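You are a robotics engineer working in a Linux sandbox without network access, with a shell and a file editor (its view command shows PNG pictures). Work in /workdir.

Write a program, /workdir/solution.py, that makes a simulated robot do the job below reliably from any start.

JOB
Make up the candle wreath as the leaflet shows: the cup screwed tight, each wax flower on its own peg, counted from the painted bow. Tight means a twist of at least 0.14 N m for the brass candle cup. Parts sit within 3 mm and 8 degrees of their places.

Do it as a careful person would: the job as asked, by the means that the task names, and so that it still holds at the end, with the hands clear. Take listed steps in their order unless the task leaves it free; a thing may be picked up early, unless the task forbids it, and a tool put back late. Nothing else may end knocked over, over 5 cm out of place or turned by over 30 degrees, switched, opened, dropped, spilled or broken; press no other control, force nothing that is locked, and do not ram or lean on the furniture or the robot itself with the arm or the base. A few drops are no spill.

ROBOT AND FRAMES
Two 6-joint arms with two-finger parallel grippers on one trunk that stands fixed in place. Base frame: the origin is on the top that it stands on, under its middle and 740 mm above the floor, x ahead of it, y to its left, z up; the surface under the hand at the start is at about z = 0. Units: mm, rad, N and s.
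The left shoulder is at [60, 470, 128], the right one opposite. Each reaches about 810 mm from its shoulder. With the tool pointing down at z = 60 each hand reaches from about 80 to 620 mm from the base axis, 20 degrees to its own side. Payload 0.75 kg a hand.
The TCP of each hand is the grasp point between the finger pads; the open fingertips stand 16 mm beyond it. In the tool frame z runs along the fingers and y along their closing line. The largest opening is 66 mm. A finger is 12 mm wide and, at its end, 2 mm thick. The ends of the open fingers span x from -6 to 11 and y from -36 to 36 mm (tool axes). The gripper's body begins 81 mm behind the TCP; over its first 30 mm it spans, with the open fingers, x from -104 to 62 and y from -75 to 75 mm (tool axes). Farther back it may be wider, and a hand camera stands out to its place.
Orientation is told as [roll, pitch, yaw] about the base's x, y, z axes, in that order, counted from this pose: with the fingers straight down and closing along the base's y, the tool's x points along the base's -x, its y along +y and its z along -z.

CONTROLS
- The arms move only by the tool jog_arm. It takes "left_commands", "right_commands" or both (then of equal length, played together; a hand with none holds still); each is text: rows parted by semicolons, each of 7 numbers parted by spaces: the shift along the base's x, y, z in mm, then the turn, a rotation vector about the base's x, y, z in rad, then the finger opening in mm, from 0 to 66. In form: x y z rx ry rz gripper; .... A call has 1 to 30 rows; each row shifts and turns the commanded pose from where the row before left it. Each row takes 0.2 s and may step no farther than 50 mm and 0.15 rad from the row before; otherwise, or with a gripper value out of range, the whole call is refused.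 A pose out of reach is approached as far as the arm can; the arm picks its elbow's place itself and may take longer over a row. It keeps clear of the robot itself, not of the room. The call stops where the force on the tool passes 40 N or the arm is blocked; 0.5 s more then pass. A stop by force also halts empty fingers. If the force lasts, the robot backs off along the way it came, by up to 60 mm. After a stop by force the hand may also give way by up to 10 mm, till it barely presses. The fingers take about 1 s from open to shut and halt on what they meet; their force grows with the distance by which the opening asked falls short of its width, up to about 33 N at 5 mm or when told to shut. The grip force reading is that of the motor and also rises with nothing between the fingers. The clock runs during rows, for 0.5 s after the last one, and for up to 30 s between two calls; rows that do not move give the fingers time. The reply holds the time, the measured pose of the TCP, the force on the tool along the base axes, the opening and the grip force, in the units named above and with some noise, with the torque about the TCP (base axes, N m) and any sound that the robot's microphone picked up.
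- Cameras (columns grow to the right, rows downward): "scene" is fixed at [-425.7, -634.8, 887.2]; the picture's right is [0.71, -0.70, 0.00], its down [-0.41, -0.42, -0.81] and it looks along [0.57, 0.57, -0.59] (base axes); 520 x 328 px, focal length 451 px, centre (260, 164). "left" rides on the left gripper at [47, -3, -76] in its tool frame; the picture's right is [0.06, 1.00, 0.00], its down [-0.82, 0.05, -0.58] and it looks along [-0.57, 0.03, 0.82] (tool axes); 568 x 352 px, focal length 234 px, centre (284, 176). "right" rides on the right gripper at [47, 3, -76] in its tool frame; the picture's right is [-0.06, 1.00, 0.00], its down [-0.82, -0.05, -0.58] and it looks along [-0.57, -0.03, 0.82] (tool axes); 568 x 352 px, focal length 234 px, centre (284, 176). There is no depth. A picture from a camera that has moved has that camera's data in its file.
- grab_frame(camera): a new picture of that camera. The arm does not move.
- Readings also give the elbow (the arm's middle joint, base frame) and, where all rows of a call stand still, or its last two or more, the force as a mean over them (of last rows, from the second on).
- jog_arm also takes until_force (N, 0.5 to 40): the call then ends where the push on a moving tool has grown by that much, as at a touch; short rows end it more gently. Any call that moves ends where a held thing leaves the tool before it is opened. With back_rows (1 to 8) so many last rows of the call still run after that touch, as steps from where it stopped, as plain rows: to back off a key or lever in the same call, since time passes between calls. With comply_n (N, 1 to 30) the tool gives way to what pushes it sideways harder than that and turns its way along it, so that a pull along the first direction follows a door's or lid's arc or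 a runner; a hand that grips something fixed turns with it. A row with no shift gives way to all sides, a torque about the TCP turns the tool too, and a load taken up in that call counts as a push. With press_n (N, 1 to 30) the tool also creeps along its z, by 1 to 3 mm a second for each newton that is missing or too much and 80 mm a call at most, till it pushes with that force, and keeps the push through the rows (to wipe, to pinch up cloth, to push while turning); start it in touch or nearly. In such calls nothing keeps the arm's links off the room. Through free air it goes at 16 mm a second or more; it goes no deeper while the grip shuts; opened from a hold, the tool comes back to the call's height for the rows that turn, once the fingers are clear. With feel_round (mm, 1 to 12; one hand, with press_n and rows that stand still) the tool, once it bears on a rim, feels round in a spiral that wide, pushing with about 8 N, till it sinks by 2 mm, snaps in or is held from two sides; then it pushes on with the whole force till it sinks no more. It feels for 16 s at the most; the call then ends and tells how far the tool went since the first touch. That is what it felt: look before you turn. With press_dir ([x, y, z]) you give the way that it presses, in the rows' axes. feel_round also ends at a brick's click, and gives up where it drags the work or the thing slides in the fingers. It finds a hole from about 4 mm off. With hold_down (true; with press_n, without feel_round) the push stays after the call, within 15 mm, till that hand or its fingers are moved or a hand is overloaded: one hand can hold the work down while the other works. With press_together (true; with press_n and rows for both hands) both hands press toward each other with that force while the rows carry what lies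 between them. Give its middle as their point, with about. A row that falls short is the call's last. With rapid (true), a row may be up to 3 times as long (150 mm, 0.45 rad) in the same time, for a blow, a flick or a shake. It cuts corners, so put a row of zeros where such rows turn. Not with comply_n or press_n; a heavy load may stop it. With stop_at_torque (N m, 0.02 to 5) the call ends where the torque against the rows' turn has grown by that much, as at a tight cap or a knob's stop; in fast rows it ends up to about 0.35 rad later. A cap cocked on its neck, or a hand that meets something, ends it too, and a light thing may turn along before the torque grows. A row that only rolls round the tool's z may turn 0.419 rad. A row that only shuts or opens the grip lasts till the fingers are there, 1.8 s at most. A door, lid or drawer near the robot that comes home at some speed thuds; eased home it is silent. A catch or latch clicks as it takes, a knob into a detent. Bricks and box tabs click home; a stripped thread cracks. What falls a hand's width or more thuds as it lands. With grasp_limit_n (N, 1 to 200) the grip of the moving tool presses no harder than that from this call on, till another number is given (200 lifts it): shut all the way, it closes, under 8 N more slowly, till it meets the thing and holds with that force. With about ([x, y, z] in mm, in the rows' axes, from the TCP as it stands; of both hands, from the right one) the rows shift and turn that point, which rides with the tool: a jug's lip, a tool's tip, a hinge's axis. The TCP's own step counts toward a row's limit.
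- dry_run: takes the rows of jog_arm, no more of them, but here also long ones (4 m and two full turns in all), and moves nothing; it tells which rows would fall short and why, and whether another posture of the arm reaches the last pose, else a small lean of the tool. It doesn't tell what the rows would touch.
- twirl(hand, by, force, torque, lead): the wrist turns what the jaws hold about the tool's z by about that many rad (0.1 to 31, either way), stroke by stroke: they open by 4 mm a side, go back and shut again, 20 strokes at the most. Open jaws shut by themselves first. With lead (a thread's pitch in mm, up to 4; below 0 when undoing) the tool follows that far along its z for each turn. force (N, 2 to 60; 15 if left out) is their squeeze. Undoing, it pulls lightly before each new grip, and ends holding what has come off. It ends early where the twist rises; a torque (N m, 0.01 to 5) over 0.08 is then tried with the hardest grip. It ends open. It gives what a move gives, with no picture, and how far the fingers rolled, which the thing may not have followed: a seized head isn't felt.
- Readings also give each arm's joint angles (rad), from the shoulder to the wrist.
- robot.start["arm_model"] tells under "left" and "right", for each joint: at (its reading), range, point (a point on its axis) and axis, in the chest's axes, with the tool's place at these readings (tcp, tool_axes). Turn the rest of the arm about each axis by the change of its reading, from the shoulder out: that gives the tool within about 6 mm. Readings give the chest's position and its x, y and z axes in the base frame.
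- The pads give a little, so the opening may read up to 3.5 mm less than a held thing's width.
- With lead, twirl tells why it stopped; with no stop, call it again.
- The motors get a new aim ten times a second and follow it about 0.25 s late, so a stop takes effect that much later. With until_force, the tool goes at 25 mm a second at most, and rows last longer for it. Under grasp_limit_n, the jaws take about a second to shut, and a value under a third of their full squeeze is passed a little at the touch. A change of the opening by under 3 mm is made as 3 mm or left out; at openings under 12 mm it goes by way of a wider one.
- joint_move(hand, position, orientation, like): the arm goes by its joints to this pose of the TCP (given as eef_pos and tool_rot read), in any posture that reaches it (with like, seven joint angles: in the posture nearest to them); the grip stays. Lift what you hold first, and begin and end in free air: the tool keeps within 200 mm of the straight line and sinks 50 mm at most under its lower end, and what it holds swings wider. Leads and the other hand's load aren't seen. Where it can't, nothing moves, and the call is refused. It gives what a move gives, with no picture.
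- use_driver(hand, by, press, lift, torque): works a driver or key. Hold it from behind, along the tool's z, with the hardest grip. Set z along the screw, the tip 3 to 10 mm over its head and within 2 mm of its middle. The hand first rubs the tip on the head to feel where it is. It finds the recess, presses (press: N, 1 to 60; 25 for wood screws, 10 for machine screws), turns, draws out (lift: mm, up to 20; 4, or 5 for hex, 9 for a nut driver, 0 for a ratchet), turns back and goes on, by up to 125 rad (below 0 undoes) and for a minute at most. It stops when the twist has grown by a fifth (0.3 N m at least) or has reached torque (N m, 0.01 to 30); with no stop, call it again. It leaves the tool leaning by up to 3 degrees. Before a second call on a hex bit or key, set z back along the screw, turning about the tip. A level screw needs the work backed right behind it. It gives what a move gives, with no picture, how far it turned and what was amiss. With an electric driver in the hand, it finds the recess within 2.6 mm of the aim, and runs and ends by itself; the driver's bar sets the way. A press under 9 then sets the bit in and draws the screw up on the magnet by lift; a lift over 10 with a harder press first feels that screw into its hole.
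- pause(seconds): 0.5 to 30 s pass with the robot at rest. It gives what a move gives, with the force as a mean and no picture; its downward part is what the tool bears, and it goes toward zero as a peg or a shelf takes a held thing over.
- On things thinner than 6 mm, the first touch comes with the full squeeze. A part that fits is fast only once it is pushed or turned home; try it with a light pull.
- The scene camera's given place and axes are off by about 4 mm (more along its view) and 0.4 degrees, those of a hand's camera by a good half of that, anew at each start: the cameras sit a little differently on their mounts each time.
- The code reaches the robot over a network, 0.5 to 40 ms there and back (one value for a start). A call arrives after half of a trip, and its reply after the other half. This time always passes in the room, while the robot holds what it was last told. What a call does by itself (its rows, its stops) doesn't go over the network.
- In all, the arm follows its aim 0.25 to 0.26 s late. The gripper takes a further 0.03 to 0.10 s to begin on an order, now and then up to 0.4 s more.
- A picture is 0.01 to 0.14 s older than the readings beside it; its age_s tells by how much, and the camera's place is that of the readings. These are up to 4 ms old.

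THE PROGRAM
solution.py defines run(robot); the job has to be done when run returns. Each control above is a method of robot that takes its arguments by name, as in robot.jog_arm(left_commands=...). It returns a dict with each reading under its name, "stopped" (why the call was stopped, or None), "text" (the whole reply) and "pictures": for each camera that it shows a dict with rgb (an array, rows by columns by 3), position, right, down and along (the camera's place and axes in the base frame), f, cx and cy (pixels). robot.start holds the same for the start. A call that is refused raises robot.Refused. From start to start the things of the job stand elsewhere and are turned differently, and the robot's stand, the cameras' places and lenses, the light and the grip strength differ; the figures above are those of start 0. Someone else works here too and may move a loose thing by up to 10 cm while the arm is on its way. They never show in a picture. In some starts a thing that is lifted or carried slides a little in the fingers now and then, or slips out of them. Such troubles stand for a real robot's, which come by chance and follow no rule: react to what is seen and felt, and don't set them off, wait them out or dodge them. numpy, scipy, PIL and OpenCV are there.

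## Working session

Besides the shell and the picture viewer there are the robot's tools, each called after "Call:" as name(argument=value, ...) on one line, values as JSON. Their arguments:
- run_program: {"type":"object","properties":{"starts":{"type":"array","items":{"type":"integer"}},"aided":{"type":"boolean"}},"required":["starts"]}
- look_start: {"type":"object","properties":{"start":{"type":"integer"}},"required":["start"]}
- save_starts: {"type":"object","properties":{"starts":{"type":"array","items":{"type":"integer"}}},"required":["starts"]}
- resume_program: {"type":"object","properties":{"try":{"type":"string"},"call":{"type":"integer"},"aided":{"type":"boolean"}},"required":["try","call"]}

Start 0 reads:
t: 0.0
left_eef_pos: [414.2, 302.9, 216.2]
left_tool_rot: [0.007, 0.014, -0.003]
left_force: [-1.2, -0.8, -0.2]
left_wrist_torque: [0.01, 0.02, 0.0]
left_width: 65.9
left_grasp_force: 0.1
left_joint angles: [0.442, 0.119, 0.0, 1.461, 0.0, 1.578, 0.436]
left_elbow: [146.0, 429.0, 419.1]
right_eef_pos: [349.4, -48.9, 214.2]
right_tool_rot: [-0.014, 0.011, 0.005]
right_force: [1.0, 1.0, 0.5]
right_wrist_torque: [-0.06, 0.02, 0.02]
right_width: 65.9
right_grasp_force: 0.1
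right_joint angles: [0.969, 0.632, 0.0, 0.672, 0.0, 1.855, 0.962]
right_elbow: [187.9, -283.8, 335.0]
chest position: [0.2, 0.0, 127.9]
chest axes: [[1.0, -0.0002, 0.0], [0.0002, 1.0, 0.0], [0.0, 0.0, 1.0]]
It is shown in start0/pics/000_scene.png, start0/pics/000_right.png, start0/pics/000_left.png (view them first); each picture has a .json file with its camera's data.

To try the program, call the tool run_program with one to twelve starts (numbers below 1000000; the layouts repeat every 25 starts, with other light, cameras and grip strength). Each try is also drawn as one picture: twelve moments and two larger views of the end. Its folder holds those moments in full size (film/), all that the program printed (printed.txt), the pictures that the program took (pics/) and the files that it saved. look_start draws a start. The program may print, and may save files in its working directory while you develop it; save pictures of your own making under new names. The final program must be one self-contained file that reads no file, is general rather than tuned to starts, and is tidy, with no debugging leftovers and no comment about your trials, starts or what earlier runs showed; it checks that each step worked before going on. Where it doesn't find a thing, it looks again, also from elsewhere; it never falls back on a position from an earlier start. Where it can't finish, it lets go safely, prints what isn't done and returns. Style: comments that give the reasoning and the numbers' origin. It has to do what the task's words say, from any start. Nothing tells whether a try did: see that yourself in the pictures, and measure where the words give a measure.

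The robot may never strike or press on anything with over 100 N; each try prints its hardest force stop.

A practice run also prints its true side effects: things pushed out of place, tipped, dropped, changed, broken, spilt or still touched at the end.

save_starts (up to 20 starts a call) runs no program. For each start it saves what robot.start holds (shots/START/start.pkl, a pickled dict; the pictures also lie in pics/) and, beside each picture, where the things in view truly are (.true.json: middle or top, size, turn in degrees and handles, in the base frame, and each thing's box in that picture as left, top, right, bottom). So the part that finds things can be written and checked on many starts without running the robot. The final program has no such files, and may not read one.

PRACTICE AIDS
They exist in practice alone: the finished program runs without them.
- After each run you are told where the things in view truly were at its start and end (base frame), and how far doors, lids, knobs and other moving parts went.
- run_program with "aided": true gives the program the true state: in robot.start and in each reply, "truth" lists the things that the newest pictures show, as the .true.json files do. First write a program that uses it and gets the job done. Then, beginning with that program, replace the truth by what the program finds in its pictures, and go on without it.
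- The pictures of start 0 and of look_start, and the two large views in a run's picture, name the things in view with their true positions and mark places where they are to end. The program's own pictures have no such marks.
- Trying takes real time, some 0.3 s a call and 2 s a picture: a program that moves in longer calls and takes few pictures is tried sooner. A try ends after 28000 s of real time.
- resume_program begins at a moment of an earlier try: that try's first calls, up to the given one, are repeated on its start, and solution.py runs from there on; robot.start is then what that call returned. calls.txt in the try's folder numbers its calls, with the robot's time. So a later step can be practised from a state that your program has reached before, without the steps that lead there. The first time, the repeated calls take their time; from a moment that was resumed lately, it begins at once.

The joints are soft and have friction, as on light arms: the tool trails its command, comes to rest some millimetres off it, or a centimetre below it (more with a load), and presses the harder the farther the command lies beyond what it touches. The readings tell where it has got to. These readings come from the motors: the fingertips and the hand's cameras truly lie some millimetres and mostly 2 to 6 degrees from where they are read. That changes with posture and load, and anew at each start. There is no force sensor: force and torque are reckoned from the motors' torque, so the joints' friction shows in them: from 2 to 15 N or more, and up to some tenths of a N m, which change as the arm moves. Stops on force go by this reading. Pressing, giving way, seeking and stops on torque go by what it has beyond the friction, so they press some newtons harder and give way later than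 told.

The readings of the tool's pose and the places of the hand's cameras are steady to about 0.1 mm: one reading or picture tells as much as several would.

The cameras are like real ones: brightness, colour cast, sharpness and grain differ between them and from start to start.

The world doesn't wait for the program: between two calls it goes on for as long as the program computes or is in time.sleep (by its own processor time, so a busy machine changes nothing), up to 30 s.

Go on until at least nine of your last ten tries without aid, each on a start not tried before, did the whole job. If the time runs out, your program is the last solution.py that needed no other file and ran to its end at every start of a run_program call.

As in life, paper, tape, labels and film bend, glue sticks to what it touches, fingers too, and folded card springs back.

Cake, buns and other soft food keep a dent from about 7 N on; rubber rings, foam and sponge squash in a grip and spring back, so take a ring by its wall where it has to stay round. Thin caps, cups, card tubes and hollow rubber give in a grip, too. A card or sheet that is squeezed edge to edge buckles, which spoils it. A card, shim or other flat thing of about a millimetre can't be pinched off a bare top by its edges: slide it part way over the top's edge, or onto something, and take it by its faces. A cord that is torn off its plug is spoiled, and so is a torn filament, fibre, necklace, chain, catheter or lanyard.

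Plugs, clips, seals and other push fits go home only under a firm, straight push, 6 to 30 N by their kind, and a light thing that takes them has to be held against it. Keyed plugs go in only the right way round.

```bash
cd /workdir; ls -laR . | head -50; cat start0/pics/*.json; nproc; free -g; python3 -c "import cv2, scipy, numpy; print(cv2.__version__, scipy.__version__, numpy.__version__)"; python3 --version
```

```text
.:
total 16
drwxr-xr-x  4 agent agent 4096 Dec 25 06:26 .
drwxr-xr-x 22 root  root  4096 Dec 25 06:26 ..
drwxr-xr-x  2 agent agent 4096 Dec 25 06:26 pics
drwxr-xr-x  3 agent agent 4096 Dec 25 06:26 start0

./pics:
total 8
drwxr-xr-x 2 agent agent 4096 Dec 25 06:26 .
drwxr-xr-x 4 agent agent 4096 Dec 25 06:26 ..

./start0:
total 12
drwxr-xr-x 3 agent agent 4096 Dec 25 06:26 .
drwxr-xr-x 4 agent agent 4096 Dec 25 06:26 ..
drwxr-xr-x 2 agent agent 4096 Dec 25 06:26 pics

./start0/pics:
total 800
drwxr-xr-x 2 agent agent   4096 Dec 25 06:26 .
drwxr-xr-x 3 agent agent   4096 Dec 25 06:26 ..
-rw-r--r-- 1 agent agent    193 Jan  1  1970 000_left.json
-rw-r--r-- 1 agent agent 259210 Jan  1  1970 000_left.png
-rw-r--r-- 1 agent agent    195 Jan  1  1970 000_right.json
-rw-r--r-- 1 agent agent 272758 Jan  1  1970 000_right.png
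-rw-r--r-- 1 agent agent    196 Jan  1  1970 000_scene.json
-rw-r--r-- 1 agent agent 261586 Jan  1  1970 000_scene.png
{"position": [369.2, 299.8, 292.0], "right": [-0.0566, 0.9984, 0.0088], "down": [0.824, 0.0418, 0.565], "along": [0.5637, 0.0392, -0.8251], "f": 233.9, "cx": 284.0, "cy": 176.0, "age_s": 0.096}{"position": [304.2, -45.7, 291.0], "right": [0.0535, 0.9985, -0.0141], "down": [0.8223, -0.0359, 0.568], "along": [0.5666, -0.0419, -0.823], "f": 233.9, "cx": 284.0, "cy": 176.0, "age_s": 0.096}{"position": [-425.7, -634.8, 887.2], "right": [0.7093, -0.7049, 0.0], "down": [-0.415, -0.4175, -0.8084], "along": [0.5699, 0.5734, -0.5887], "f": 450.6, "cx": 260.0, "cy": 164.0, "age_s": 0.067}2
               total        used        free      shared  buff/cache   available
Mem:               3           0           3           0           0           3
Swap:              0           0           0
4.12.0 1.16.1 2.3.5
Python 3.13.15
```

View /workdir/start0/pics/000_scene.png

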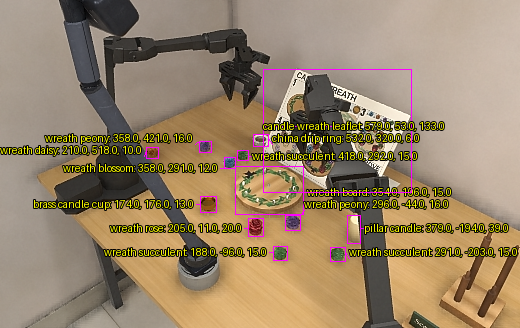

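View /workdir/start0/pics/000_right.png

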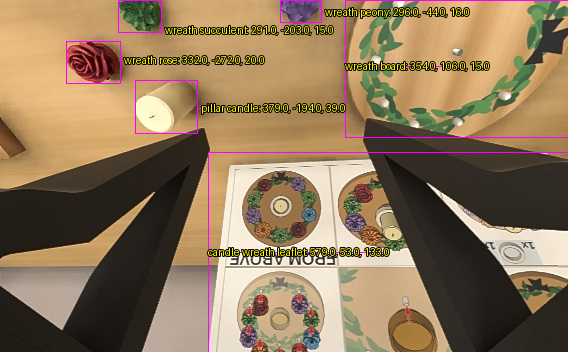

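View /workdir/start0/pics/000_left.png

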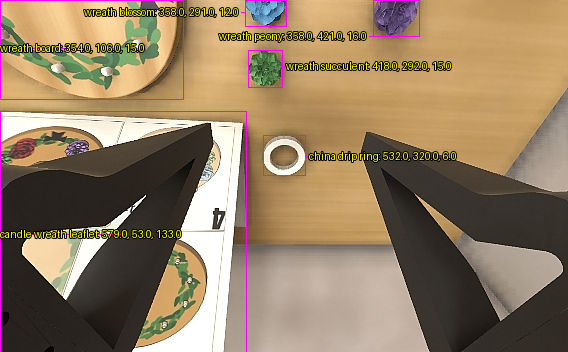

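Call:
save_starts(starts=[0,1,2,3,4,5,6,7,8,9,10,11])

```text
shots/0: start.pkl, pics/000_scene.true.json, pics/000_right.true.json, pics/000_left.true.json
shots/1: start.pkl, pics/000_scene.true.json, pics/000_right.true.json, pics/000_left.true.json
shots/2: start.pkl, pics/000_scene.true.json, pics/000_right.true.json, pics/000_left.true.json
shots/3: start.pkl, pics/000_scene.true.json, pics/000_right.true.json, pics/000_left.true.json
shots/4: start.pkl, pics/000_scene.true.json, pics/000_right.true.json, pics/000_left.true.json
shots/5: start.pkl, pics/000_scene.true.json, pics/000_right.true.json, pics/000_left.true.json
shots/6: start.pkl, pics/000_scene.true.json, pics/000_right.true.json, pics/000_left.true.json
shots/7: start.pkl, pics/000_scene.true.json, pics/000_right.true.json, pics/000_left.true.json
shots/8: start.pkl, pics/000_scene.true.json, pics/000_right.true.json, pics/000_left.true.json
shots/9: start.pkl, pics/000_scene.true.json, pics/000_right.true.json, pics/000_left.true.json
shots/10: start.pkl, pics/000_scene.true.json, pics/000_right.true.json, pics/000_left.true.json
shots/11: start.pkl, pics/000_scene.true.json, pics/000_right.true.json, pics/000_left.true.json
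```

```bash
cd /workdir; ls -R shots/0; cat shots/0/pics/000_scene.true.json; echo; python3 -c "
import pickle
s=pickle.load(open('shots/0/start.pkl','rb'))
for k,v in s.items():
    if k=='pictures':
        for c,p in v.items(): print(c,{a:(b if a!='rgb' else b.shape) for a,b in p.items()})
    else: print(k,repr(v))
"
```

```text
shots/0:
pics
start.pkl

shots/0/pics:
000_left.json
000_left.png
000_left.true.json
000_right.json
000_right.png
000_right.true.json
000_scene.json
000_scene.png
000_scene.true.json
{"time_s": 0.0, "things": [{"name": "wreath board", "centre": [354.0, 106.0, 15.0], "size": [208.0, 208.0, 29.0], "yaw": -179.0, "tilt": 0, "foot_top_z": [0.0, 29.0], "box": [235, 166, 303, 214]}, {"name": "wreath rose", "centre": [205.0, 11.0, 20.0], "size": [39.0, 38.0, 40.0], "yaw": -162.0, "tilt": 0, "foot_top_z": [0.0, 40.0], "box": [248, 218, 263, 236]}, {"name": "wreath succulent", "centre": [291.0, -203.0, 15.0], "size": [37.0, 36.0, 30.0], "yaw": 44.0, "tilt": 0, "foot_top_z": [0.0, 30.0], "box": [330, 247, 345, 261]}, {"name": "wreath peony", "centre": [296.0, -44.0, 16.0], "size": [41.0, 40.0, 32.0], "yaw": 154.0, "tilt": 0, "foot_top_z": [0.0, 32.0], "box": [285, 215, 300, 230]}, {"name": "wreath daisy", "centre": [210.0, 518.0, 10.0], "size": [41.0, 40.0, 21.0], "yaw": -37.0, "tilt": 0, "foot_top_z": [0.0, 21.0], "box": [146, 147, 158, 158]}, {"name": "wreath succulent", "centre": [418.0, 292.0, 15.0], "size": [37.0, 36.0, 30.0], "yaw": 100.0, "tilt": 0, "foot_top_z": [0.0, 30.0], "box": [237, 150, 248, 160]}, {"name": "wreath rose", "centre": [332.0, -272.0, 20.0], "size": [39.0, 38.0, 40.0], "yaw": -70.0, "tilt": 0, "foot_top_z": [0.0, 40.0]}, {"name": "wreath blossom", "centre": [358.0, 291.0, 12.0], "size": [39.0, 38.0, 24.0], "yaw": 71.0, "tilt":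 0, "foot_top_z": [0.0, 24.0], "box": [224, 157, 235, 168]}, {"name": "wreath succulent", "centre": [188.0, -96.0, 15.0], "size": [37.0, 36.0, 30.0], "yaw": -13.0, "tilt": 0, "foot_top_z": [0.0, 30.0], "box": [273, 246, 287, 260]}, {"name": "wreath peony", "centre": [358.0, 421.0, 16.0], "size": [41.0, 40.0, 32.0], "yaw": 23.0, "tilt": 0, "foot_top_z": [0.0, 32.0], "box": [199, 141, 211, 152]}, {"name": "pillar candle", "centre": [379.0, -194.0, 39.0], "size": [38.0, 38.0, 78.0], "yaw": 146.0, "tilt": 0, "foot_top_z": [0.0, 78.0], "box": [347, 215, 360, 243]}, {"name": "china drip ring", "centre": [532.0, 320.0, 6.0], "size": [58.0, 58.0, 12.0], "yaw": -78.0, "tilt": 0, "foot_top_z": [0.0, 12.0], "box": [253, 134, 268, 146]}, {"name": "brass candle cup", "centre": [174.0, 176.0, 13.0], "size": [46.0, 46.0, 26.0], "yaw": -23.0, "tilt": 0, "foot_top_z": [0.0, 26.0], "box": [200, 196, 216, 212]}, {"name": "candle wreath leaflet", "centre": [579.0, 53.0, 133.0], "size": [420.0, 193.0, 265.0], "yaw": -91.0, "tilt": 0, "foot_top_z": [0.0, 265.0], "box": [263, 69, 411, 192]}]}
stopped None
text 't: 0.0\nleft_eef_pos: [414.2, 302.9, 216.2]\nleft_tool_rot: [0.007, 0.014, -0.003]\nleft_force: [-1.2, -0.8, -0.2]\nleft_wrist_torque: [0.01, 0.02, 0.0]\nleft_width: 65.9\nleft_grasp_force: 0.1\nleft_joint angles: [0.442, 0.119, 0.0, 1.461, 0.0, 1.578, 0.436]\nleft_elbow: [146.0, 429.0, 419.1]\nright_eef_pos: [349.4, -48.9, 214.2]\nright_tool_rot: [-0.014, 0.011, 0.005]\nright_force: [1.0, 1.0, 0.5]\nright_wrist_torque: [-0.06, 0.02, 0.02]\nright_width: 65.9\nright_grasp_force: 0.1\nright_joint angles: [0.969, 0.632, 0.0, 0.672, 0.0, 1.855, 0.962]\nright_elbow: [187.9, -283.8, 335.0]\nchest position: [0.2, 0.0, 127.9]\nchest axes: [[1.0, -0.0002, 0.0], [0.0002, 1.0, 0.0], [0.0, 0.0, 1.0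]]'
t 0.0
left_eef_pos [414.2, 302.9, 216.2]
left_tool_rot [0.007, 0.014, -0.003]
left_force [-1.2, -0.8, -0.2]
left_wrist_torque [0.01, 0.02, 0.0]
left_width 65.9
left_grasp_force 0.1
left_joint angles [0.442, 0.119, 0.0, 1.461, 0.0, 1.578, 0.436]
left_elbow [146.0, 429.0, 419.1]
right_eef_pos [349.4, -48.9, 214.2]
right_tool_rot [-0.014, 0.011, 0.005]
right_force [1.0, 1.0, 0.5]
right_wrist_torque [-0.06, 0.02, 0.02]
right_width 65.9
right_grasp_force 0.1
right_joint angles [0.969, 0.632, 0.0, 0.672, 0.0, 1.855, 0.962]
right_elbow [187.9, -283.8, 335.0]
chest position [0.2, 0.0, 127.9]
chest axes [[1.0, -0.0002, 0.0], [0.0002, 1.0, 0.0], [0.0, 0.0, 1.0]]
scene {'position': array([-425.7, -634.8,  887.2]), 'right': array([ 0.7093, -0.7049,  0.    ]), 'down': array([-0.415 , -0.4175, -0.8084]), 'along': array([ 0.5699,  0.5734, -0.5887]), 'f': 450.6, 'cx': 260.0, 'cy': 164.0, 'age_s': 0.067, 'rgb': (328, 520, 3)}
right {'position': array([304.2, -45.7, 291. ]), 'right': array([ 0.0535,  0.9985, -0.0141]), 'down': array([ 0.8223, -0.0359,  0.568 ]), 'along': array([ 0.5666, -0.0419, -0.823 ]), 'f': 233.9, 'cx': 284.0, 'cy': 176.0, 'age_s': 0.096, 'rgb': (352, 568, 3)}
left {'position': array([369.2, 299.8, 292. ]), 'right': array([-0.0566,  0.9984,  0.0088]), 'down': array([0.824 , 0.0418, 0.565 ]), 'along': array([ 0.5637,  0.0392, -0.8251]), 'f': 233.9, 'cx': 284.0, 'cy': 176.0, 'age_s': 0.096, 'rgb': (352, 568, 3)}
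arm_model {'left': {'at': [0.44104, 0.11938, 0.0, 1.46084, -0.0007, 1.57743, 0.43668], 'range': [[-3.05433, 3.05433], [-1.81514, 1.22173], [0.0, 0.0], [0.03491, 3.10669], [-3.05433, 3.05433], [-1.8326, 2.19911], [-3.05433, 3.05433]], 'point': [[60.0, 470.0, -48.0], [60.0, 470.0, 0.0], [60.0, 470.0, 0.0], [145.8, 429.5, 290.8], [326.6, 344.1, 288.9], [417.0, 301.4, 288.0], [415.6, 302.2, 183.3]], 'axis': [[0.0, 0.0, -1.0], [0.4269, 0.9043, 0.0], [0.0, 0.0, 0.0], [0.4269, 0.9043, 0.0], [-0.9043, 0.4269, 0.0093], [0.4269, 0.9043, 0.0006], [0.0141, -0.0074, 0.9999]], 'slides': [False, False, False, False, False, False, False], 'tcp': [414.3, 302.9, 88.3], 'tool_axes': [[-0.9999, 0.0036, 0.0133], [0.0037, 1.0, 0.0073], [-0.0133, 0.0074, -0.9999]]}, 'right': {'at': [0.96866, 0.63181, 0.0, 0.67282, 0.00052, 1.85494, 0.9622], 'range': [[-3.05433, 3.05433], [-1.81514, 1.22173], [0.0, 0.0], [0.03491, 3.10669], [-3.05433, 3.05433], [-1.8326, 2.19911], [-3.05433, 3.05433]], 'point': [[60.0, -470.0, -48.0], [60.0, -470.0, 0.0], [60.0, -470.0, 0.0], [187.6, -284.4, 207.0], [296.9, -125.4, 259.6], [351.5, -45.9, 285.9], [350.4, -47.4, 181.2]], 'axis': [[0.0, 0.0, 1.0], [-0.8241, 0.5664, 0.0], [0.0, 0.0, 0.0], [-0.8241, 0.5664, 0.0], [0.5464, 0.7951, 0.2631], [-0.8242, 0.5663, 0.0005], [-0.0105, -0.0144, -0.9998]], 'slides': [False, False, False, False, False, False, False], 'tcp': [349.5, -48.7, 86.2], 'tool_axes': [[-0.9999, -0.0057, 0.0098], [-0.0058, 0.9999, -0.0144], [-0.0097, -0.0144, -0.9998]]}}
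```

Call:
save_starts(starts=[12,13,14,15,16,17,18,19,20,21,22,23,24])

```text
shots/12: start.pkl, pics/000_scene.true.json, pics/000_right.true.json, pics/000_left.true.json
shots/13: start.pkl, pics/000_scene.true.json, pics/000_right.true.json, pics/000_left.true.json
shots/14: start.pkl, pics/000_scene.true.json, pics/000_right.true.json, pics/000_left.true.json
shots/15: start.pkl, pics/000_scene.true.json, pics/000_right.true.json, pics/000_left.true.json
shots/16: start.pkl, pics/000_scene.true.json, pics/000_right.true.json, pics/000_left.true.json
shots/17: start.pkl, pics/000_scene.true.json, pics/000_right.true.json, pics/000_left.true.json
shots/18: start.pkl, pics/000_scene.true.json, pics/000_right.true.json, pics/000_left.true.json
shots/19: start.pkl, pics/000_scene.true.json, pics/000_right.true.json, pics/000_left.true.json
shots/20: start.pkl, pics/000_scene.true.json, pics/000_right.true.json, pics/000_left.true.json
shots/21: start.pkl, pics/000_scene.true.json, pics/000_right.true.json, pics/000_left.true.json
shots/22: start.pkl, pics/000_scene.true.json, pics/000_right.true.json, pics/000_left.true.json
shots/23: start.pkl, pics/000_scene.true.json, pics/000_right.true.json, pics/000_left.true.json
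shots/24: start.pkl, pics/000_scene.true.json, pics/000_right.true.json, pics/000_left.true.json
```

```bash
cd /workdir; mkdir -p v; cat > mont.py <<'E'
import cv2, numpy as np, sys
def mont(files, out, cols=3, scale=1.0, labels=None):
    ims=[]
    for i,f in enumerate(files):
        im=cv2.imread(f) if isinstance(f,str) else f.copy()
        if scale!=1: im=cv2.resize(im,None,fx=scale,fy=scale,interpolation=cv2.INTER_CUBIC)
        if labels: cv2.putText(im,str(labels[i]),(4,14),0,0.5,(0,0,255),1)
        ims.append(im)
    h=max(i.shape[0] for i in ims); w=max(i.shape[1] for i in ims)
    rows=(len(ims)+cols-1)//cols
    M=np.zeros((rows*h,cols*w,3),np.uint8)
    for k,im in enumerate(ims):
        M[k//cols*h:k//cols*h+im.shape[0],k%cols*w:k%cols*w+im.shape[1]]=im
    cv2.imwrite(out,M)
E
python3 -c "
from mont import *
mont([f'shots/{i}/pics/000_scene.png' for i in range(12)],'v/a.png',3,1,list(range(12)))
mont([f'shots/{i}/pics/000_scene.png' for i in range(12,24)],'v/b.png',3,1,list(range(12,24)))
"
python3 -c "
import json,glob
for i in range(25):
    T={}
    for c in ['scene','left','right']:
        for t in json.load(open(f'shots/{i}/pics/000_{c}.true.json'))['things']:
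            T[(t['name'],tuple(t['centre']))]=t
    print(i, '; '.join(f\"{k[0].split()[-1][:5]} {k[1][0]:.0f},{k[1][1]:.0f}\"+(f\" y{t['yaw']:.0f}\" if k[0].split()[-1] in('board','leaflet') else '') for k,t in T.items()))
"
```

```text
0 board 354,106 y-179; rose 205,11; succu 291,-203; peony 296,-44; daisy 210,518; succu 418,292; rose 332,-272; bloss 358,291; succu 188,-96; peony 358,421; candl 379,-194; ring 532,320; cup 174,176; leafl 579,53 y-91
1 board 272,52 y-98; rose 320,316; succu 34,-188; peony 345,-358; daisy 356,226; succu 277,414; rose 260,-200; bloss 72,148; succu 114,83; peony 236,253; candl 167,-126; ring 422,435; cup 343,-131; leafl 529,135 y-97; uprig 365,-537; uprig 315,-537
2 board 298,253 y-2; rose 449,496; succu 508,-5; peony 363,-139; daisy 470,425; succu 154,625; rose 295,2; bloss 306,654; succu 470,126; peony 243,486; candl 234,-73; ring 380,595; cup 195,27; uprig 465,-393; uprig 415,-393; uprig 465,-337
3 board 406,179 y-82; rose 463,348; succu 365,-196; peony 251,-120; daisy 221,383; succu 362,355; rose 414,-18; bloss 361,516; succu 259,-27; peony 205,183; candl 243,-234; ring 566,411; cup 124,70; leafl 661,103 y-92; uprig 465,-437; uprig 415,-437
4 board 175,37 y-85; rose 357,421; succu 148,-192; peony 372,-46; daisy 127,323; succu 253,381; rose 341,-216; bloss 381,210; succu 95,-121; peony 99,231; candl 408,-267; ring 236,253; cup 425,-174; leafl 531,133 y-87; uprig 365,-537; uprig 315,-537
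5 board 333,35 y-93; rose 329,224; succu 484,-8; peony 417,-238; daisy 566,352; succu 156,301; rose 66,-75; bloss 485,126; succu 353,-158; peony 253,201; candl 444,-167; ring 302,346; cup 456,-334; leafl 647,61 y-90; uprig 465,-537; uprig 415,-537
6 board 277,-28 y79; rose 40,136; succu 286,-397; peony 41,-255; daisy 226,310; succu 135,280; rose 444,-70; bloss 214,206; succu 439,-207; peony 435,344; candl 336,-255; ring 344,212; cup 127,-224; leafl 590,-33 y-91; uprig 415,-587; uprig 365,-587
7 board 308,8 y-88; rose 147,35; succu 348,-237; peony 247,-161; daisy 235,215; succu 352,160; rose 77,-158; bloss 107,115; succu 208,-268; peony 127,310; candl 464,51; ring 510,382; cup 464,-291; leafl 607,-40 y-89; uprig 415,-587; uprig 365,-587
8 board 310,110 y-90; rose 377,488; succu 277,-57; peony 456,-141; daisy 215,303; succu 68,122; rose 180,-256; bloss 340,283; succu 187,-195; peony 165,-2; candl 451,67; ring 461,458; cup 365,-80; leafl 593,135 y-90; uprig 415,-487; uprig 365,-487
9 board 351,56 y-148; rose 407,261; succu 316,-171; peony 413,-211; daisy 499,357; succu 266,285; rose 237,-202; bloss 507,253; succu 151,-132; candl 527,-237; ring 418,468; cup 161,-22; leafl 658,48 y-92
10 board 366,72 y-97; rose 381,253; succu 221,-89; peony 327,-144; daisy 290,329; succu 589,272; rose 289,-210; bloss 507,224; succu 432,-198; peony 381,479; candl 459,-269; ring 433,368; cup 132,-9; leafl 653,-3 y-91
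11 board 416,21 y4; rose 238,200; succu 115,-99; peony 201,19; daisy 303,263; succu 385,304; rose 458,-262; bloss 130,208; succu 489,-147; peony 372,175; candl 260,-206; ring 548,347; cup 386,-163; leafl 645,53 y-90; uprig 465,-537; uprig 415,-537
12 board 329,12 y-95; rose 123,-6; succu 150,-216; peony 456,-370; daisy 293,371; succu 140,88; rose 416,-293; bloss 143,314; succu 272,-165; peony 365,378; candl 296,-258; ring 313,253; cup 442,-199; uprig 415,-587; uprig 365,-587; uprig 415,-643
13 board 357,23 y-9; rose 273,348; succu 146,-12; peony 472,-335; daisy 186,133; succu 305,269; rose 376,-264; bloss 439,258; succu 158,-185; peony 373,364; candl 274,-310; ring 136,263; cup 217,-150; leafl 601,2 y-89; uprig 415,-587
14 board 268,113 y11; rose 228,424; succu 486,35; peony 180,-97; daisy 405,536; succu 571,423; rose 477,142; bloss 224,346; succu 384,-99; peony 477,261; candl 318,-148; ring 409,390; cup 475,-162; leafl 638,153 y-93; uprig 465,-437; uprig 415,-437
15 board 387,48 y-84; rose 431,233; succu 405,-144; peony 121,-183; daisy 567,285; succu 257,267; rose 228,-16; bloss 167,202; succu 105,-52; peony 391,394; candl 281,-336; ring 205,64; cup 474,-121; leafl 655,6 y-90
16 board 310,10 y-90; rose 145,109; succu 281,-274; peony 239,-196; daisy 307,375; succu 467,155; rose 425,-173; bloss 137,-43; succu 74,-47; peony 322,187; candl 354,-281; ring 188,359; cup 9,-165; leafl 607,73 y-92; uprig 415,-587; uprig 365,-587
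17 board 335,9 y-88; rose 56,93; succu 137,-36; peony 134,-176; daisy 323,162; succu 499,352; rose 401,-355; bloss 413,220; succu 291,-286; peony 199,264; candl 573,-276; cup 284,-146; leafl 603,-3 y-86; uprig 415,-587; uprig 365,-587; sign 240,-600
18 board 310,-46 y8; rose 334,297; succu 234,-229; peony 138,-194; daisy 474,318; rose 354,-229; bloss 105,281; succu 234,-406; peony 395,127; candl 133,30; ring 301,165; cup 148,-347; uprig 415,-587; leafl 580,8 y-95; uprig 365,-587; uprig 415,-643
19 board 281,37 y5; rose 122,108; succu 319,-409; peony 109,-229; daisy 270,319; succu 103,282; rose 313,-231; bloss 457,165; succu 231,-242; peony 342,196; candl 311,-143; ring 472,326; cup 236,-405; leafl 609,-11 y-90; uprig 415,-587; uprig 365,-587
20 board 381,92 y94; rose 142,302; succu 186,127; peony 271,-74; daisy 593,305; succu 310,253; rose 133,-285; bloss 376,301; succu 362,-140; peony 393,376; candl 434,-198; ring 290,373; cup 456,-123; leafl 643,15 y-89
21 board 260,10 y-90; rose 81,193; succu 49,-268; peony 209,-275; daisy 265,219; succu 328,199; rose 458,-312; bloss 50,111; succu 87,-55; peony 407,76; candl 116,-337; ring 374,347; cup 351,-205; leafl 551,12 y-88; uprig 365,-587; uprig 315,-587
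22 board 310,60 y-90; rose 303,234; succu 302,-131; peony 302,-237; daisy 126,232; succu 146,300; rose 235,-118; bloss 325,305; peony 403,339; candl 453,36; ring 200,225; cup 114,70; leafl 595,40 y-89; uprig 415,-537
23 board 360,60 y-90; rose 291,244; succu 326,-90; peony 377,-312; daisy 192,379; succu 261,339; rose 383,-210; bloss 185,148; succu 179,12; peony 342,316; candl 237,-132; ring 446,279; cup 136,-296; uprig 465,-537; leafl 633,-35 y-88; uprig 415,-537
24 board 242,19 y-95; rose 405,180; succu 4,-137; peony 476,-299; daisy 351,376; succu 33,165; rose 231,-223; bloss 151,194; succu 243,-161; peony 194,341; candl 173,-311; ring 440,334; cup 392,-202; uprig 365,-537; leafl 565,-2 y-91; uprig 365,-593
```

View /workdir/v/a.png

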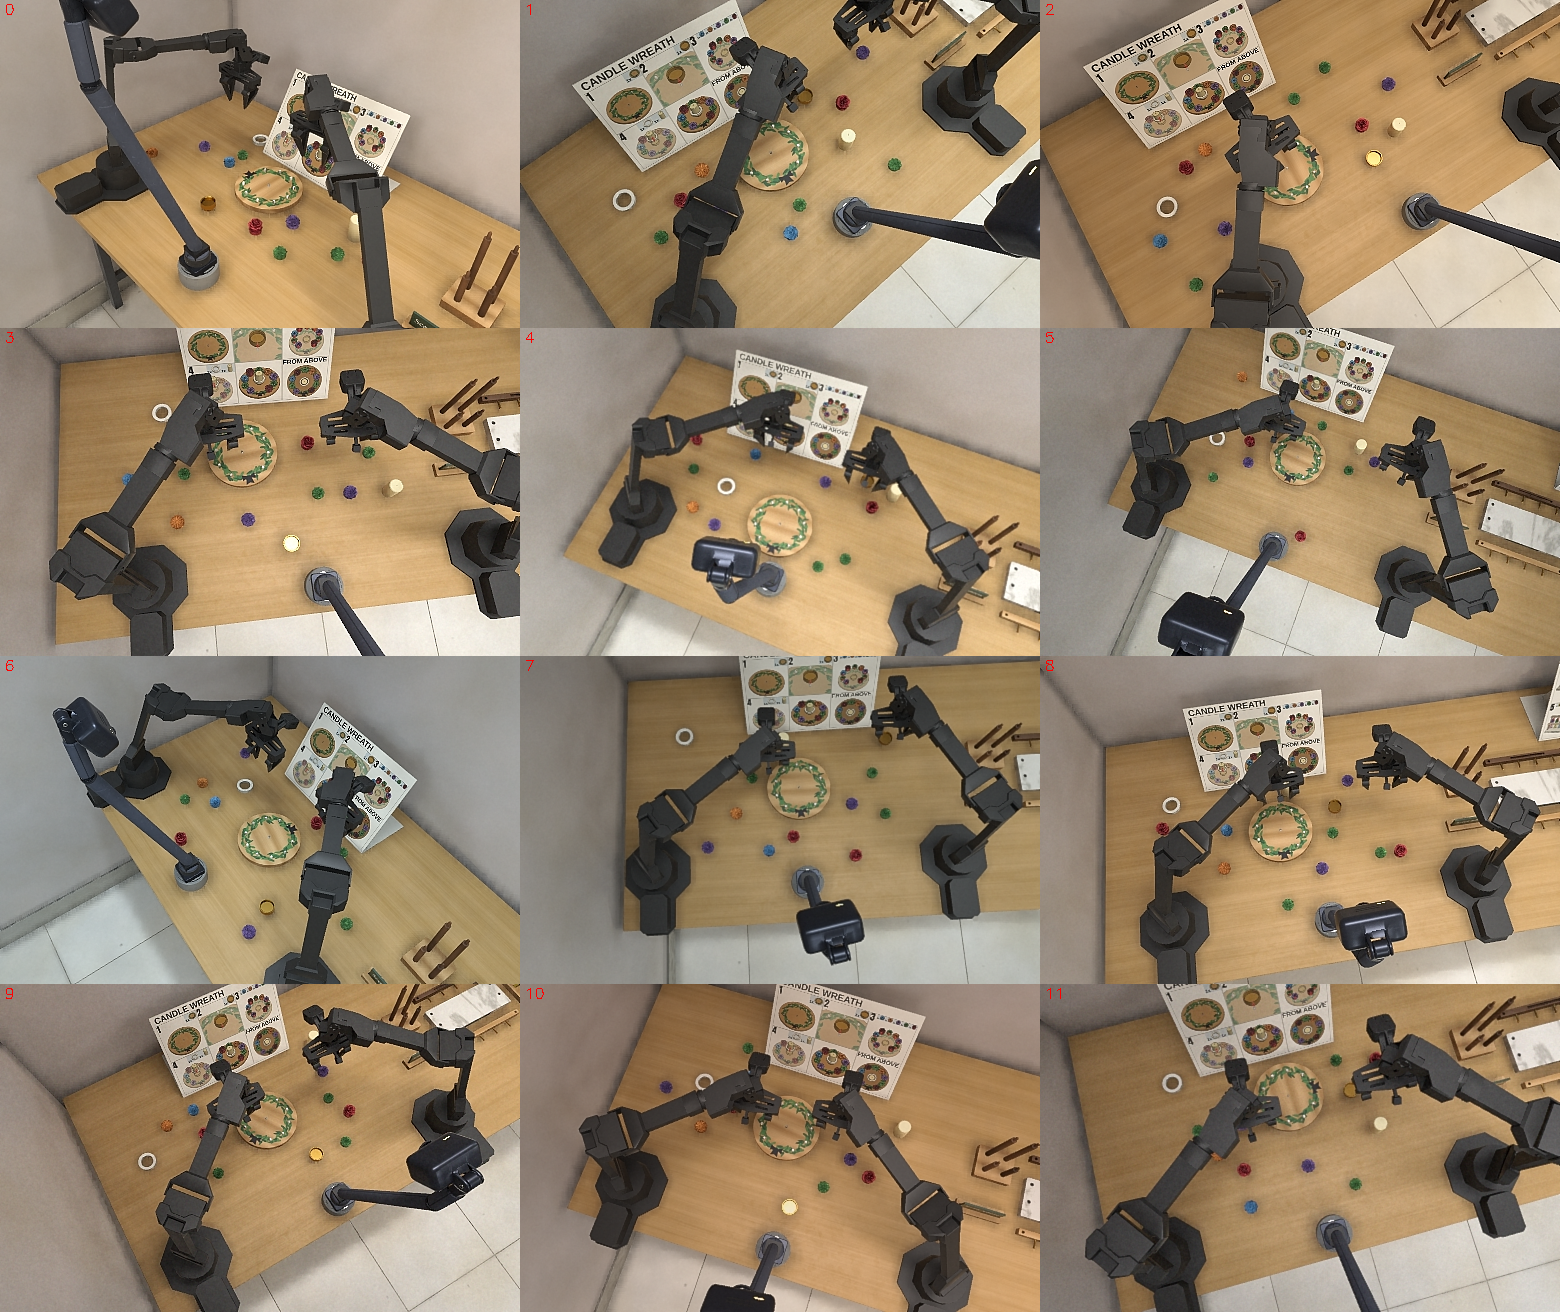

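View /workdir/v/b.png

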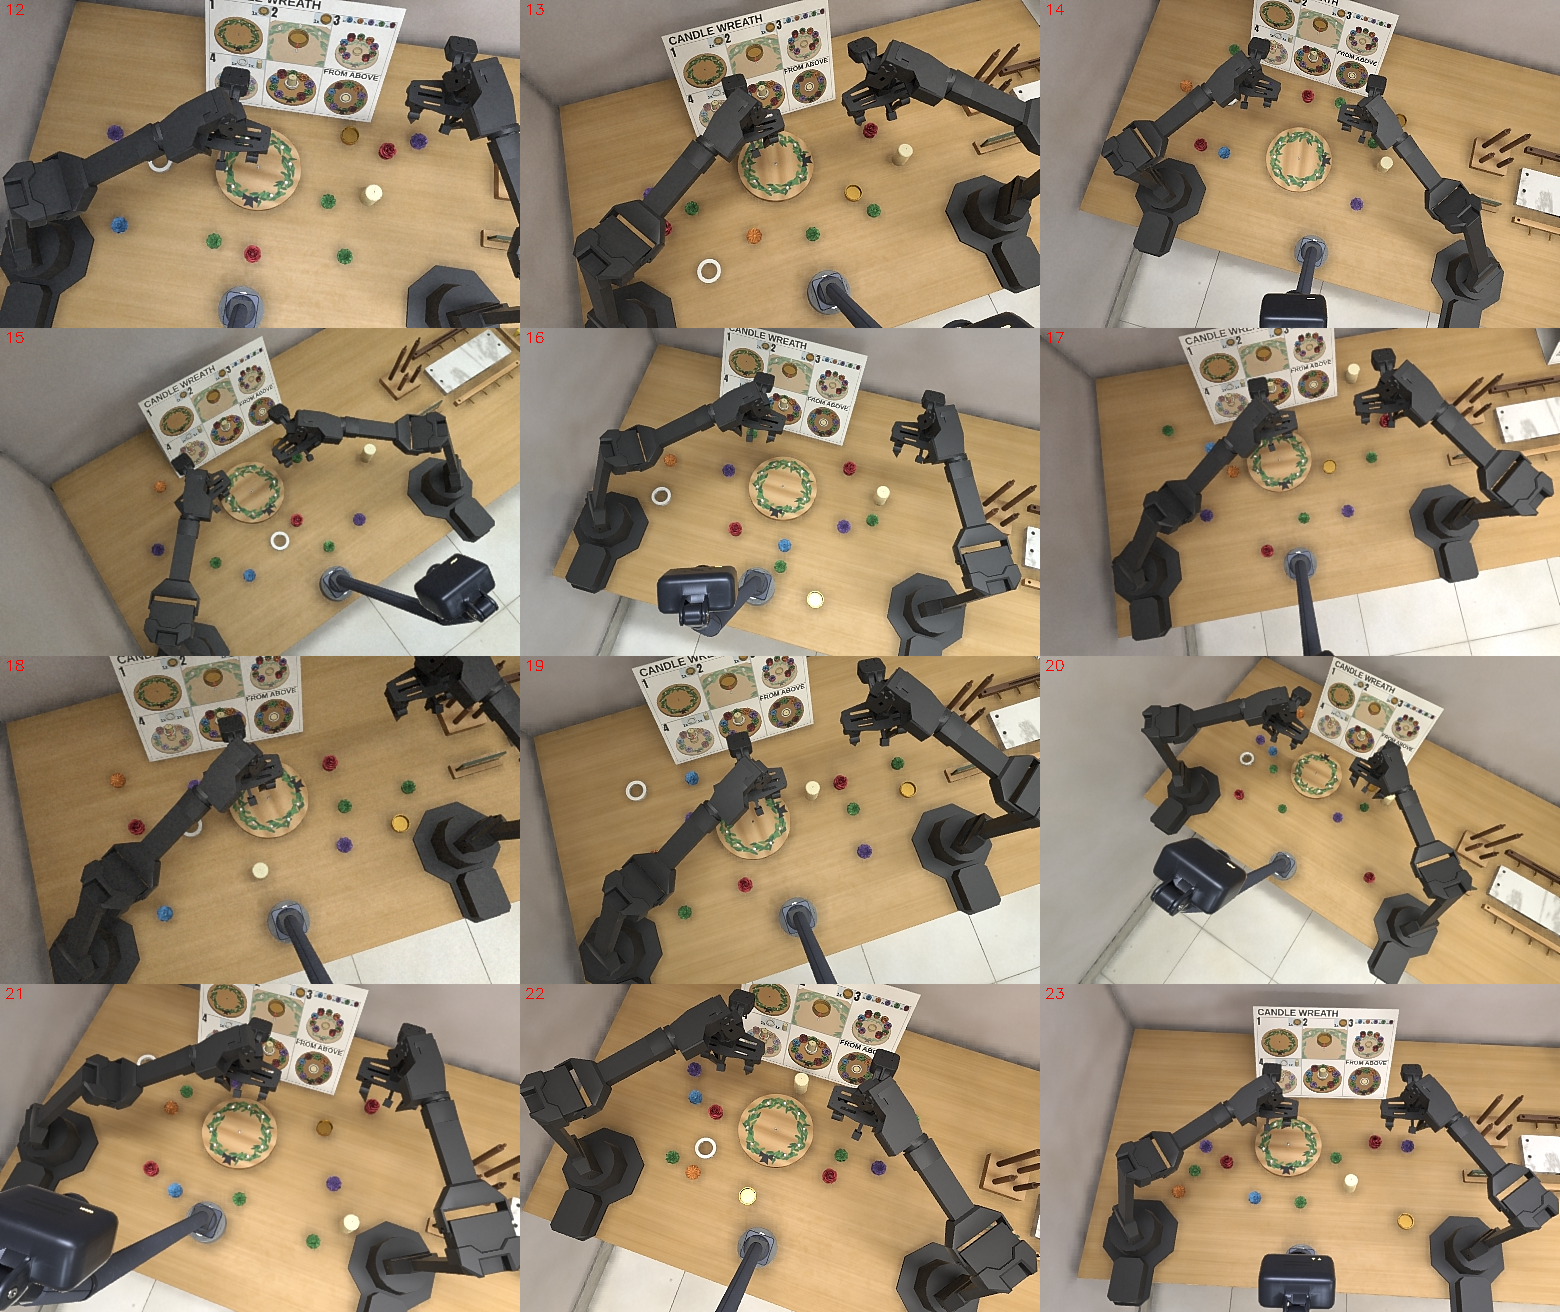

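```bash
cd /workdir; python3 -c "
from mont import *
mont([cv2.imread(f'shots/{i}/pics/000_{c}.png')[::-1,::-1].copy() for i in range(1,7) for c in ('left','right')],'v/a.png',4,0.8)
import pickle
for i in range(25):
    s=pickle.load(open(f'shots/{i}/start.pkl','rb'))
    print(i,s['left_eef_pos'],s['right_eef_pos'],s['scene' ]['position'] if 'scene' in s else s['pictures']['scene']['position'],s['pictures']['scene']['f'],s['pictures']['left']['f'],s['pictures']['right']['f'],s['pictures']['left']['rgb'].shape,s['arm_model']['left']['point'][0],s['arm_model']['right']['point'][0],s['chest position'])
"
```

```text
0 [414.2, 302.9, 216.2] [349.4, -48.9, 214.2] [-425.7 -634.8  887.2] 450.6 233.9 233.9 (352, 568, 3) [60.0, 470.0, -48.0] [60.0, -470.0, -48.0] [0.2, 0.0, 127.9]
1 [286.8, 31.5, 263.7] [281.0, -214.7, 305.1] [ -19.9  247.3 1065. ] 405.9 233.9 233.9 (352, 568, 3) [60.0, 470.0, -48.0] [60.0, -470.0, -48.0] [-0.1, 0.2, 127.9]
2 [290.4, 301.0, 296.5] [395.4, -469.3, 203.5] [  66.8  356.2 1175.6] 416.8 233.9 233.9 (352, 568, 3) [60.0, 470.0, -48.0] [60.0, -470.0, -48.0] [0.0, -0.0, 128.0]
3 [339.6, 243.4, 257.5] [342.0, -83.8, 213.9] [  40.3  165.1 1031.3] 360.4 233.9 233.9 (352, 568, 3) [60.0, 470.0, -48.0] [60.0, -470.0, -48.0] [0.0, -0.1, 127.9]
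4 [333.4, 112.5, 215.5] [317.3, -155.7, 216.4] [-266.7 -136.2 1369.7] 450.6 233.9 233.9 (352, 568, 3) [60.0, 470.0, -48.0] [60.0, -470.0, -48.0] [-0.1, -0.1, 128.0]
5 [338.4, 98.5, 213.9] [319.7, -269.7, 289.5] [  27.5  -91.1 1139.6] 315.5 233.9 233.9 (352, 568, 3) [60.0, 470.0, -48.0] [60.0, -470.0, -48.0] [-0.1, -0.2, 128.0]
6 [339.2, 95.1, 240.1] [362.6, -205.5, 216.5] [-233.1 -683.  1240.4] 450.6 233.9 233.9 (352, 568, 3) [60.0, 470.0, -48.0] [60.0, -470.0, -48.0] [0.1, -0.1, 128.0]
7 [334.3, 109.8, 214.0] [400.4, -254.0, 215.2] [-100.3   85.7 1454.4] 450.6 233.9 233.9 (352, 568, 3) [60.0, 470.0, -48.0] [60.0, -470.0, -48.0] [-0.1, 0.1, 127.9]
8 [337.0, 102.2, 214.3] [304.7, -178.3, 269.4] [-212.3  123.2 1380.9] 450.6 233.9 233.9 (352, 568, 3) [60.0, 470.0, -48.0] [60.0, -470.0, -48.0] [-0.0, 0.0, 128.0]
9 [303.2, 181.5, 266.0] [328.7, -126.7, 263.2] [-165.8  377.3 1371.6] 438.4 233.9 233.9 (352, 568, 3) [60.0, 470.0, -48.0] [60.0, -470.0, -48.0] [-0.0, 0.1, 127.9]
10 [317.0, 155.3, 239.0] [345.1, -72.8, 213.9] [ -32.2  -31.  1363.1] 450.6 233.9 233.9 (352, 568, 3) [60.0, 470.0, -48.0] [60.0, -470.0, -48.0] [0.1, 0.1, 128.1]
11 [324.7, 137.3, 215.5] [308.5, -171.3, 281.8] [ 122.7   65.7 1066. ] 361.2 233.9 233.9 (352, 568, 3) [60.0, 470.0, -48.0] [60.0, -470.0, -48.0] [0.1, 0.1, 128.2]
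12 [282.6, 56.7, 263.0] [412.8, -319.1, 244.9] [  44.8  -36.2 1068.9] 450.6 233.9 233.9 (352, 568, 3) [60.0, 470.0, -48.0] [60.0, -470.0, -48.0] [-0.0, -0.1, 128.1]
13 [338.7, 95.7, 215.6] [302.5, -181.1, 267.7] [ -30.9  132.9 1013.9] 391.8 233.9 233.9 (352, 568, 3) [60.0, 470.0, -48.0] [60.0, -470.0, -48.0] [0.0, -0.1, 128.1]
14 [330.8, 255.7, 281.4] [349.5, -49.7, 214.0] [ -36.6   22.7 1403.8] 450.6 233.9 233.9 (352, 568, 3) [60.0, 470.0, -48.0] [60.0, -470.0, -48.0] [0.2, 0.1, 128.0]
15 [362.6, 206.6, 215.3] [344.1, -77.8, 213.9] [ -24.9  299.9 1382.7] 450.6 233.9 233.9 (352, 568, 3) [60.0, 470.0, -48.0] [60.0, -470.0, -48.0] [-0.1, 0.1, 128.0]
16 [338.8, 98.1, 249.9] [376.7, -309.0, 278.3] [-200.5 -120.  1287.3] 450.6 233.9 233.9 (352, 568, 3) [60.0, 470.0, -48.0] [60.0, -470.0, -48.0] [-0.1, 0.0, 128.0]
17 [351.2, 29.0, 213.8] [327.0, -260.1, 278.8] [  48.9  -12.8 1105. ] 348.4 233.9 233.9 (352, 568, 3) [60.0, 470.0, -48.0] [60.0, -470.0, -48.0] [0.2, 0.1, 128.1]
18 [287.9, 15.3, 214.4] [333.4, -350.3, 283.9] [  26.2   57.8 1075.3] 426.5 233.9 233.9 (352, 568, 3) [60.0, 470.0, -48.0] [60.0, -470.0, -48.0] [0.1, 0.0, 128.0]
19 [286.8, 19.9, 214.4] [325.5, -262.3, 288.0] [  38.7   36.8 1120.2] 407.3 233.9 233.9 (352, 568, 3) [60.0, 470.0, -48.0] [60.0, -470.0, -48.0] [0.1, 0.0, 128.1]
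20 [303.5, 180.9, 279.8] [334.1, -112.4, 215.0] [ -89.  -134.4 1055.1] 284.0 233.9 233.9 (352, 568, 3) [60.0, 470.0, -48.0] [60.0, -470.0, -48.0] [0.1, 0.0, 128.0]
21 [288.2, -4.9, 213.7] [351.9, -302.7, 250.1] [ -93.9 -179.2 1012.9] 390.5 233.9 233.9 (352, 568, 3) [60.0, 470.0, -48.0] [60.0, -470.0, -48.0] [-0.0, -0.1, 128.0]
22 [375.0, 181.1, 214.7] [327.3, -130.9, 251.2] [  51.   -34.1 1056.4] 387.1 233.9 233.9 (352, 568, 3) [60.0, 470.0, -48.0] [60.0, -470.0, -48.0] [-0.0, -0.1, 128.0]
23 [336.6, 104.5, 214.4] [333.7, -250.3, 245.5] [-177.8   -8.2 1312.8] 450.6 233.9 233.9 (352, 568, 3) [60.0, 470.0, -48.0] [60.0, -470.0, -48.0] [0.2, -0.0, 127.9]
24 [285.1, 47.3, 261.1] [346.6, -232.2, 216.5] [-201.5  -23.9 1387.1] 450.6 233.9 233.9 (352, 568, 3) [60.0, 470.0, -48.0] [60.0, -470.0, -48.0] [0.2, 0.0, 127.9]
```

```bash
cd /workdir; cat > solution.py <<'E'
import numpy as np, cv2, pickle
from scipy.spatial.transform import Rotation as Rot
R0=np.diag([-1.,1,-1])
def rmat(rpy): return Rot.from_euler('xyz',rpy).as_matrix()@R0
def run(robot):
    st={'r':robot.start}
    cmd={h:[np.array(robot.start[h+'_eef_pos']),rmat(robot.start[h+'_tool_rot'])] for h in('left','right')}
    def move(h,p,rpy,g=66):
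        p=np.array(p,float);R=rmat(rpy)
        d=p-cmd[h][0]; w=Rot.from_matrix(R@cmd[h][1].T).as_rotvec()
        n=int(max(np.ceil(np.linalg.norm(d)/40),np.ceil(np.linalg.norm(w)/.12),1))
        row=' '.join(f'{v:.4f}' for v in [*(d/n),*(w/n),g])
        r=robot.jog_arm(**{h+'_commands':';'.join([row]*n)})
        cmd[h]=[p,R]
        print(h,p,rpy,'->',r[h+'_eef_pos'],r[h+'_tool_rot'],r['stopped'],list(r['pictures']) if 'pictures' in r else None, r['t'])
        return r
    r=move('right',[300,-300,250],[0,0,0]); print(r['text']); print(r.keys())
    r=move('left',[300,300,250],[0,0,0])
    r=robot.grab_frame(camera='scene'); print(r['text']); print(r.keys())
    for y in (190,53,-80):
      for z in (150,250):
        h='left' if y>0 else 'right'
        if y<0: move('left',[300,300,250],[0,0,0])
        r=move(h,[440+(z-150)*.4,y,z+20],[0,-.55,0])
        robot.grab_frame(camera=h)
    move('right',[300,-300,250],[0,0,0])
    for z in (200,120,70):
        r=move('left',[354-z*.5,106,z],[0,0,0]); r=robot.grab_frame(camera='left')
    move('left',[330,106,150],[0,0.5,0]);r=robot.grab_frame(camera='left')
    print(robot.dry_run(left_commands='0 0 0 0 0 0 66'))
E
```

```text
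(no output)
```

Call:
run_program(starts=[0], aided=true)

```text
start 0: the program ran to its end; ended at 22 s after 27 calls; force stops 0; side effects: none; picture: runs/003_start0/film.png
truly, at the start (base frame, mm): wreath board middle [354.0, 106.0, 15.0], turned -179.0 degrees; wreath rose middle [205.0, 11.0, 20.0], turned -162.0 degrees; wreath succulent middle [291.0, -203.0, 15.0], turned 44.0 degrees; wreath peony middle [296.0, -44.0, 16.0], turned 154.0 degrees; wreath daisy middle [210.0, 518.0, 10.0], turned -37.0 degrees; wreath succulent middle [418.0, 292.0, 15.0], turned 100.0 degrees; wreath rose middle [332.0, -272.0, 20.0], turned -70.0 degrees; wreath blossom middle [358.0, 291.0, 12.0], turned 71.0 degrees; wreath succulent middle [188.0, -96.0, 15.0], turned -13.0 degrees; wreath peony middle [358.0, 421.0, 16.0], turned 23.0 degrees; pillar candle middle [379.0, -194.0, 39.0], turned 146.0 degrees; china drip ring middle [532.0, 320.0, 6.0], turned -78.0 degrees; brass candle cup middle [174.0, 176.0, 13.0], turned -23.0 degrees; candle wreath leaflet middle [579.0, 53.0, 133.0], turned -91.0 degrees
truly, at the end (base frame, mm): wreath board middle [354.0, 106.0, 15.0], turned -179.0 degrees; wreath rose middle [205.0, 11.0, 20.0], turned -162.0 degrees; wreath succulent middle [291.0, -203.0, 15.0], turned 44.0 degrees; wreath peony middle [296.0, -44.0, 16.0], turned 154.0 degrees; wreath daisy middle [210.0, 518.0, 10.0], turned -37.0 degrees; wreath succulent middle [418.0, 292.0, 15.0], turned 100.0 degrees; wreath rose middle [332.0, -272.0, 20.0], turned -70.0 degrees; wreath blossom middle [358.0, 291.0, 12.0], turned 71.0 degrees; wreath succulent middle [188.0, -96.0, 15.0], turned -13.0 degrees; wreath peony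 middle [358.0, 421.0, 16.0], turned 23.0 degrees; pillar candle middle [379.0, -194.0, 39.0], turned 146.0 degrees; china drip ring middle [532.0, 320.0, 6.0], turned -78.0 degrees; brass candle cup middle [174.0, 176.0, 13.0], turned -23.0 degrees; candle wreath leaflet middle [579.0, 53.0, 133.0], turned -91.0 degrees; tall upright middle [415.0, -487.0, 107.0], turned -90.0 degrees; short upright middle [365.0, -487.0, 65.0], turned -90.0 degrees
07.4, 71.5] [-0.002, -0.01, 0.003] None [] 20.6
left [330. 106. 150.] [0, 0.5, 0] -> [326.8, 109.2, 146.6] [0.007, 0.483, 0.004] None [] 22.2
{'stopped': None, 'text': 'every row is in reach', 'every row is in reach': '', 'truth': [{'name': 'wreath board', 'centre': [354.0, 106.0, 15.0], 'size': [208.0, 208.0, 29.0], 'yaw': -179.0, 'tilt': 0, 'foot_top_z': [0.0, 29.0]}, {'name': 'wreath rose', 'centre': [205.0, 11.0, 20.0], 'size': [39.0, 38.0, 40.0], 'yaw': -162.0, 'tilt': 0, 'foot_top_z': [0.0, 40.0]}, {'name': 'wreath succulent', 'centre': [291.0, -203.0, 15.0], 'size': [37.0, 36.0, 30.0], 'yaw': 44.0, 'tilt': 0, 'foot_top_z': [0.0, 30.0]}, {'name': 'wreath peony', 'centre': [296.0, -44.0, 16.0], 'size': [41.0, 40.0, 32.0], 'yaw': 154.0, 'tilt': 0, 'foot_top_z': [0.0, 32.0]}, {'name': 'wreath daisy', 'centre': [210.0, 518.0, 10.0], 'size': [41.0, 40.0, 21.0], 'yaw': -37.0, 'tilt': 0, 'foot_top_z': [0.0, 21.0]}, {'name': 'wreath succulent', 'centre': [418.0, 292.0, 15.0], 'size': [37.0, 36.0, 30.0], 'yaw': 100.0, 'tilt': 0, 'foot_top_z': [0.0, 30.0]}, {'name': 'wreath rose', 'centre': [332.0, -272.0, 20.0], 'size': [39.0, 38.0, 40.0], 'yaw': -70.0, 'tilt': 0, 'foot_top_z': [0.0, 40.0]}, {'name': 'wreath blossom', 'centre': [358.0, 291.0, 12.0], 'size': [39.0, 38.0, 24.0], 'yaw': 71.0, 'tilt': 0, 'foot_top_z': [0.0, 24.0]},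 {'name': 'wreath succulent', 'centre': [188.0, -96.0, 15.0], 'size': [37.0, 36.0, 30.0], 'yaw': -13.0, 'tilt': 0, 'foot_top_z': [0.0, 30.0]}, {'name': 'wreath peony', 'centre': [358.0, 421.0, 16.0], 'size': [41.0, 40.0, 32.0], 'yaw': 23.0, 'tilt': 0, 'foot_top_z': [0.0, 32.0]}, {'name': 'pillar candle', 'centre': [379.0, -194.0, 39.0], 'size': [38.0, 38.0, 78.0], 'yaw': 146.0, 'tilt': 0, 'foot_top_z': [0.0, 78.0]}, {'name': 'china drip ring', 'centre': [532.0, 320.0, 6.0], 'size': [58.0, 58.0, 12.0], 'yaw': -78.0, 'tilt': 0, 'foot_top_z': [0.0, 12.0]}, {'name': 'brass candle cup', 'centre': [174.0, 176.0, 13.0], 'size': [46.0, 46.0, 26.0], 'yaw': -23.0, 'tilt': 0, 'foot_top_z': [0.0, 26.0]}, {'name': 'candle wreath leaflet', 'centre': [579.0, 53.0, 133.0], 'size': [420.0, 193.0, 265.0], 'yaw': -91.0, 'tilt': 0, 'foot_top_z': [0.0, 265.0]}, {'name': 'tall upright', 'centre': [415.0, -487.0, 107.0], 'size': [16.0, 16.0, 198.0], 'yaw': -90.0, 'tilt': 0, 'foot_top_z': [8.0, 206.0]}, {'name': 'short upright', 'centre': [365.0, -487.0, 65.0], 'size': [16.0, 16.0, 114.0], 'yaw': -90.0, 'tilt': 0, 'foot_top_z': [8.0, 122.0]}], 'pictures': {}}
```

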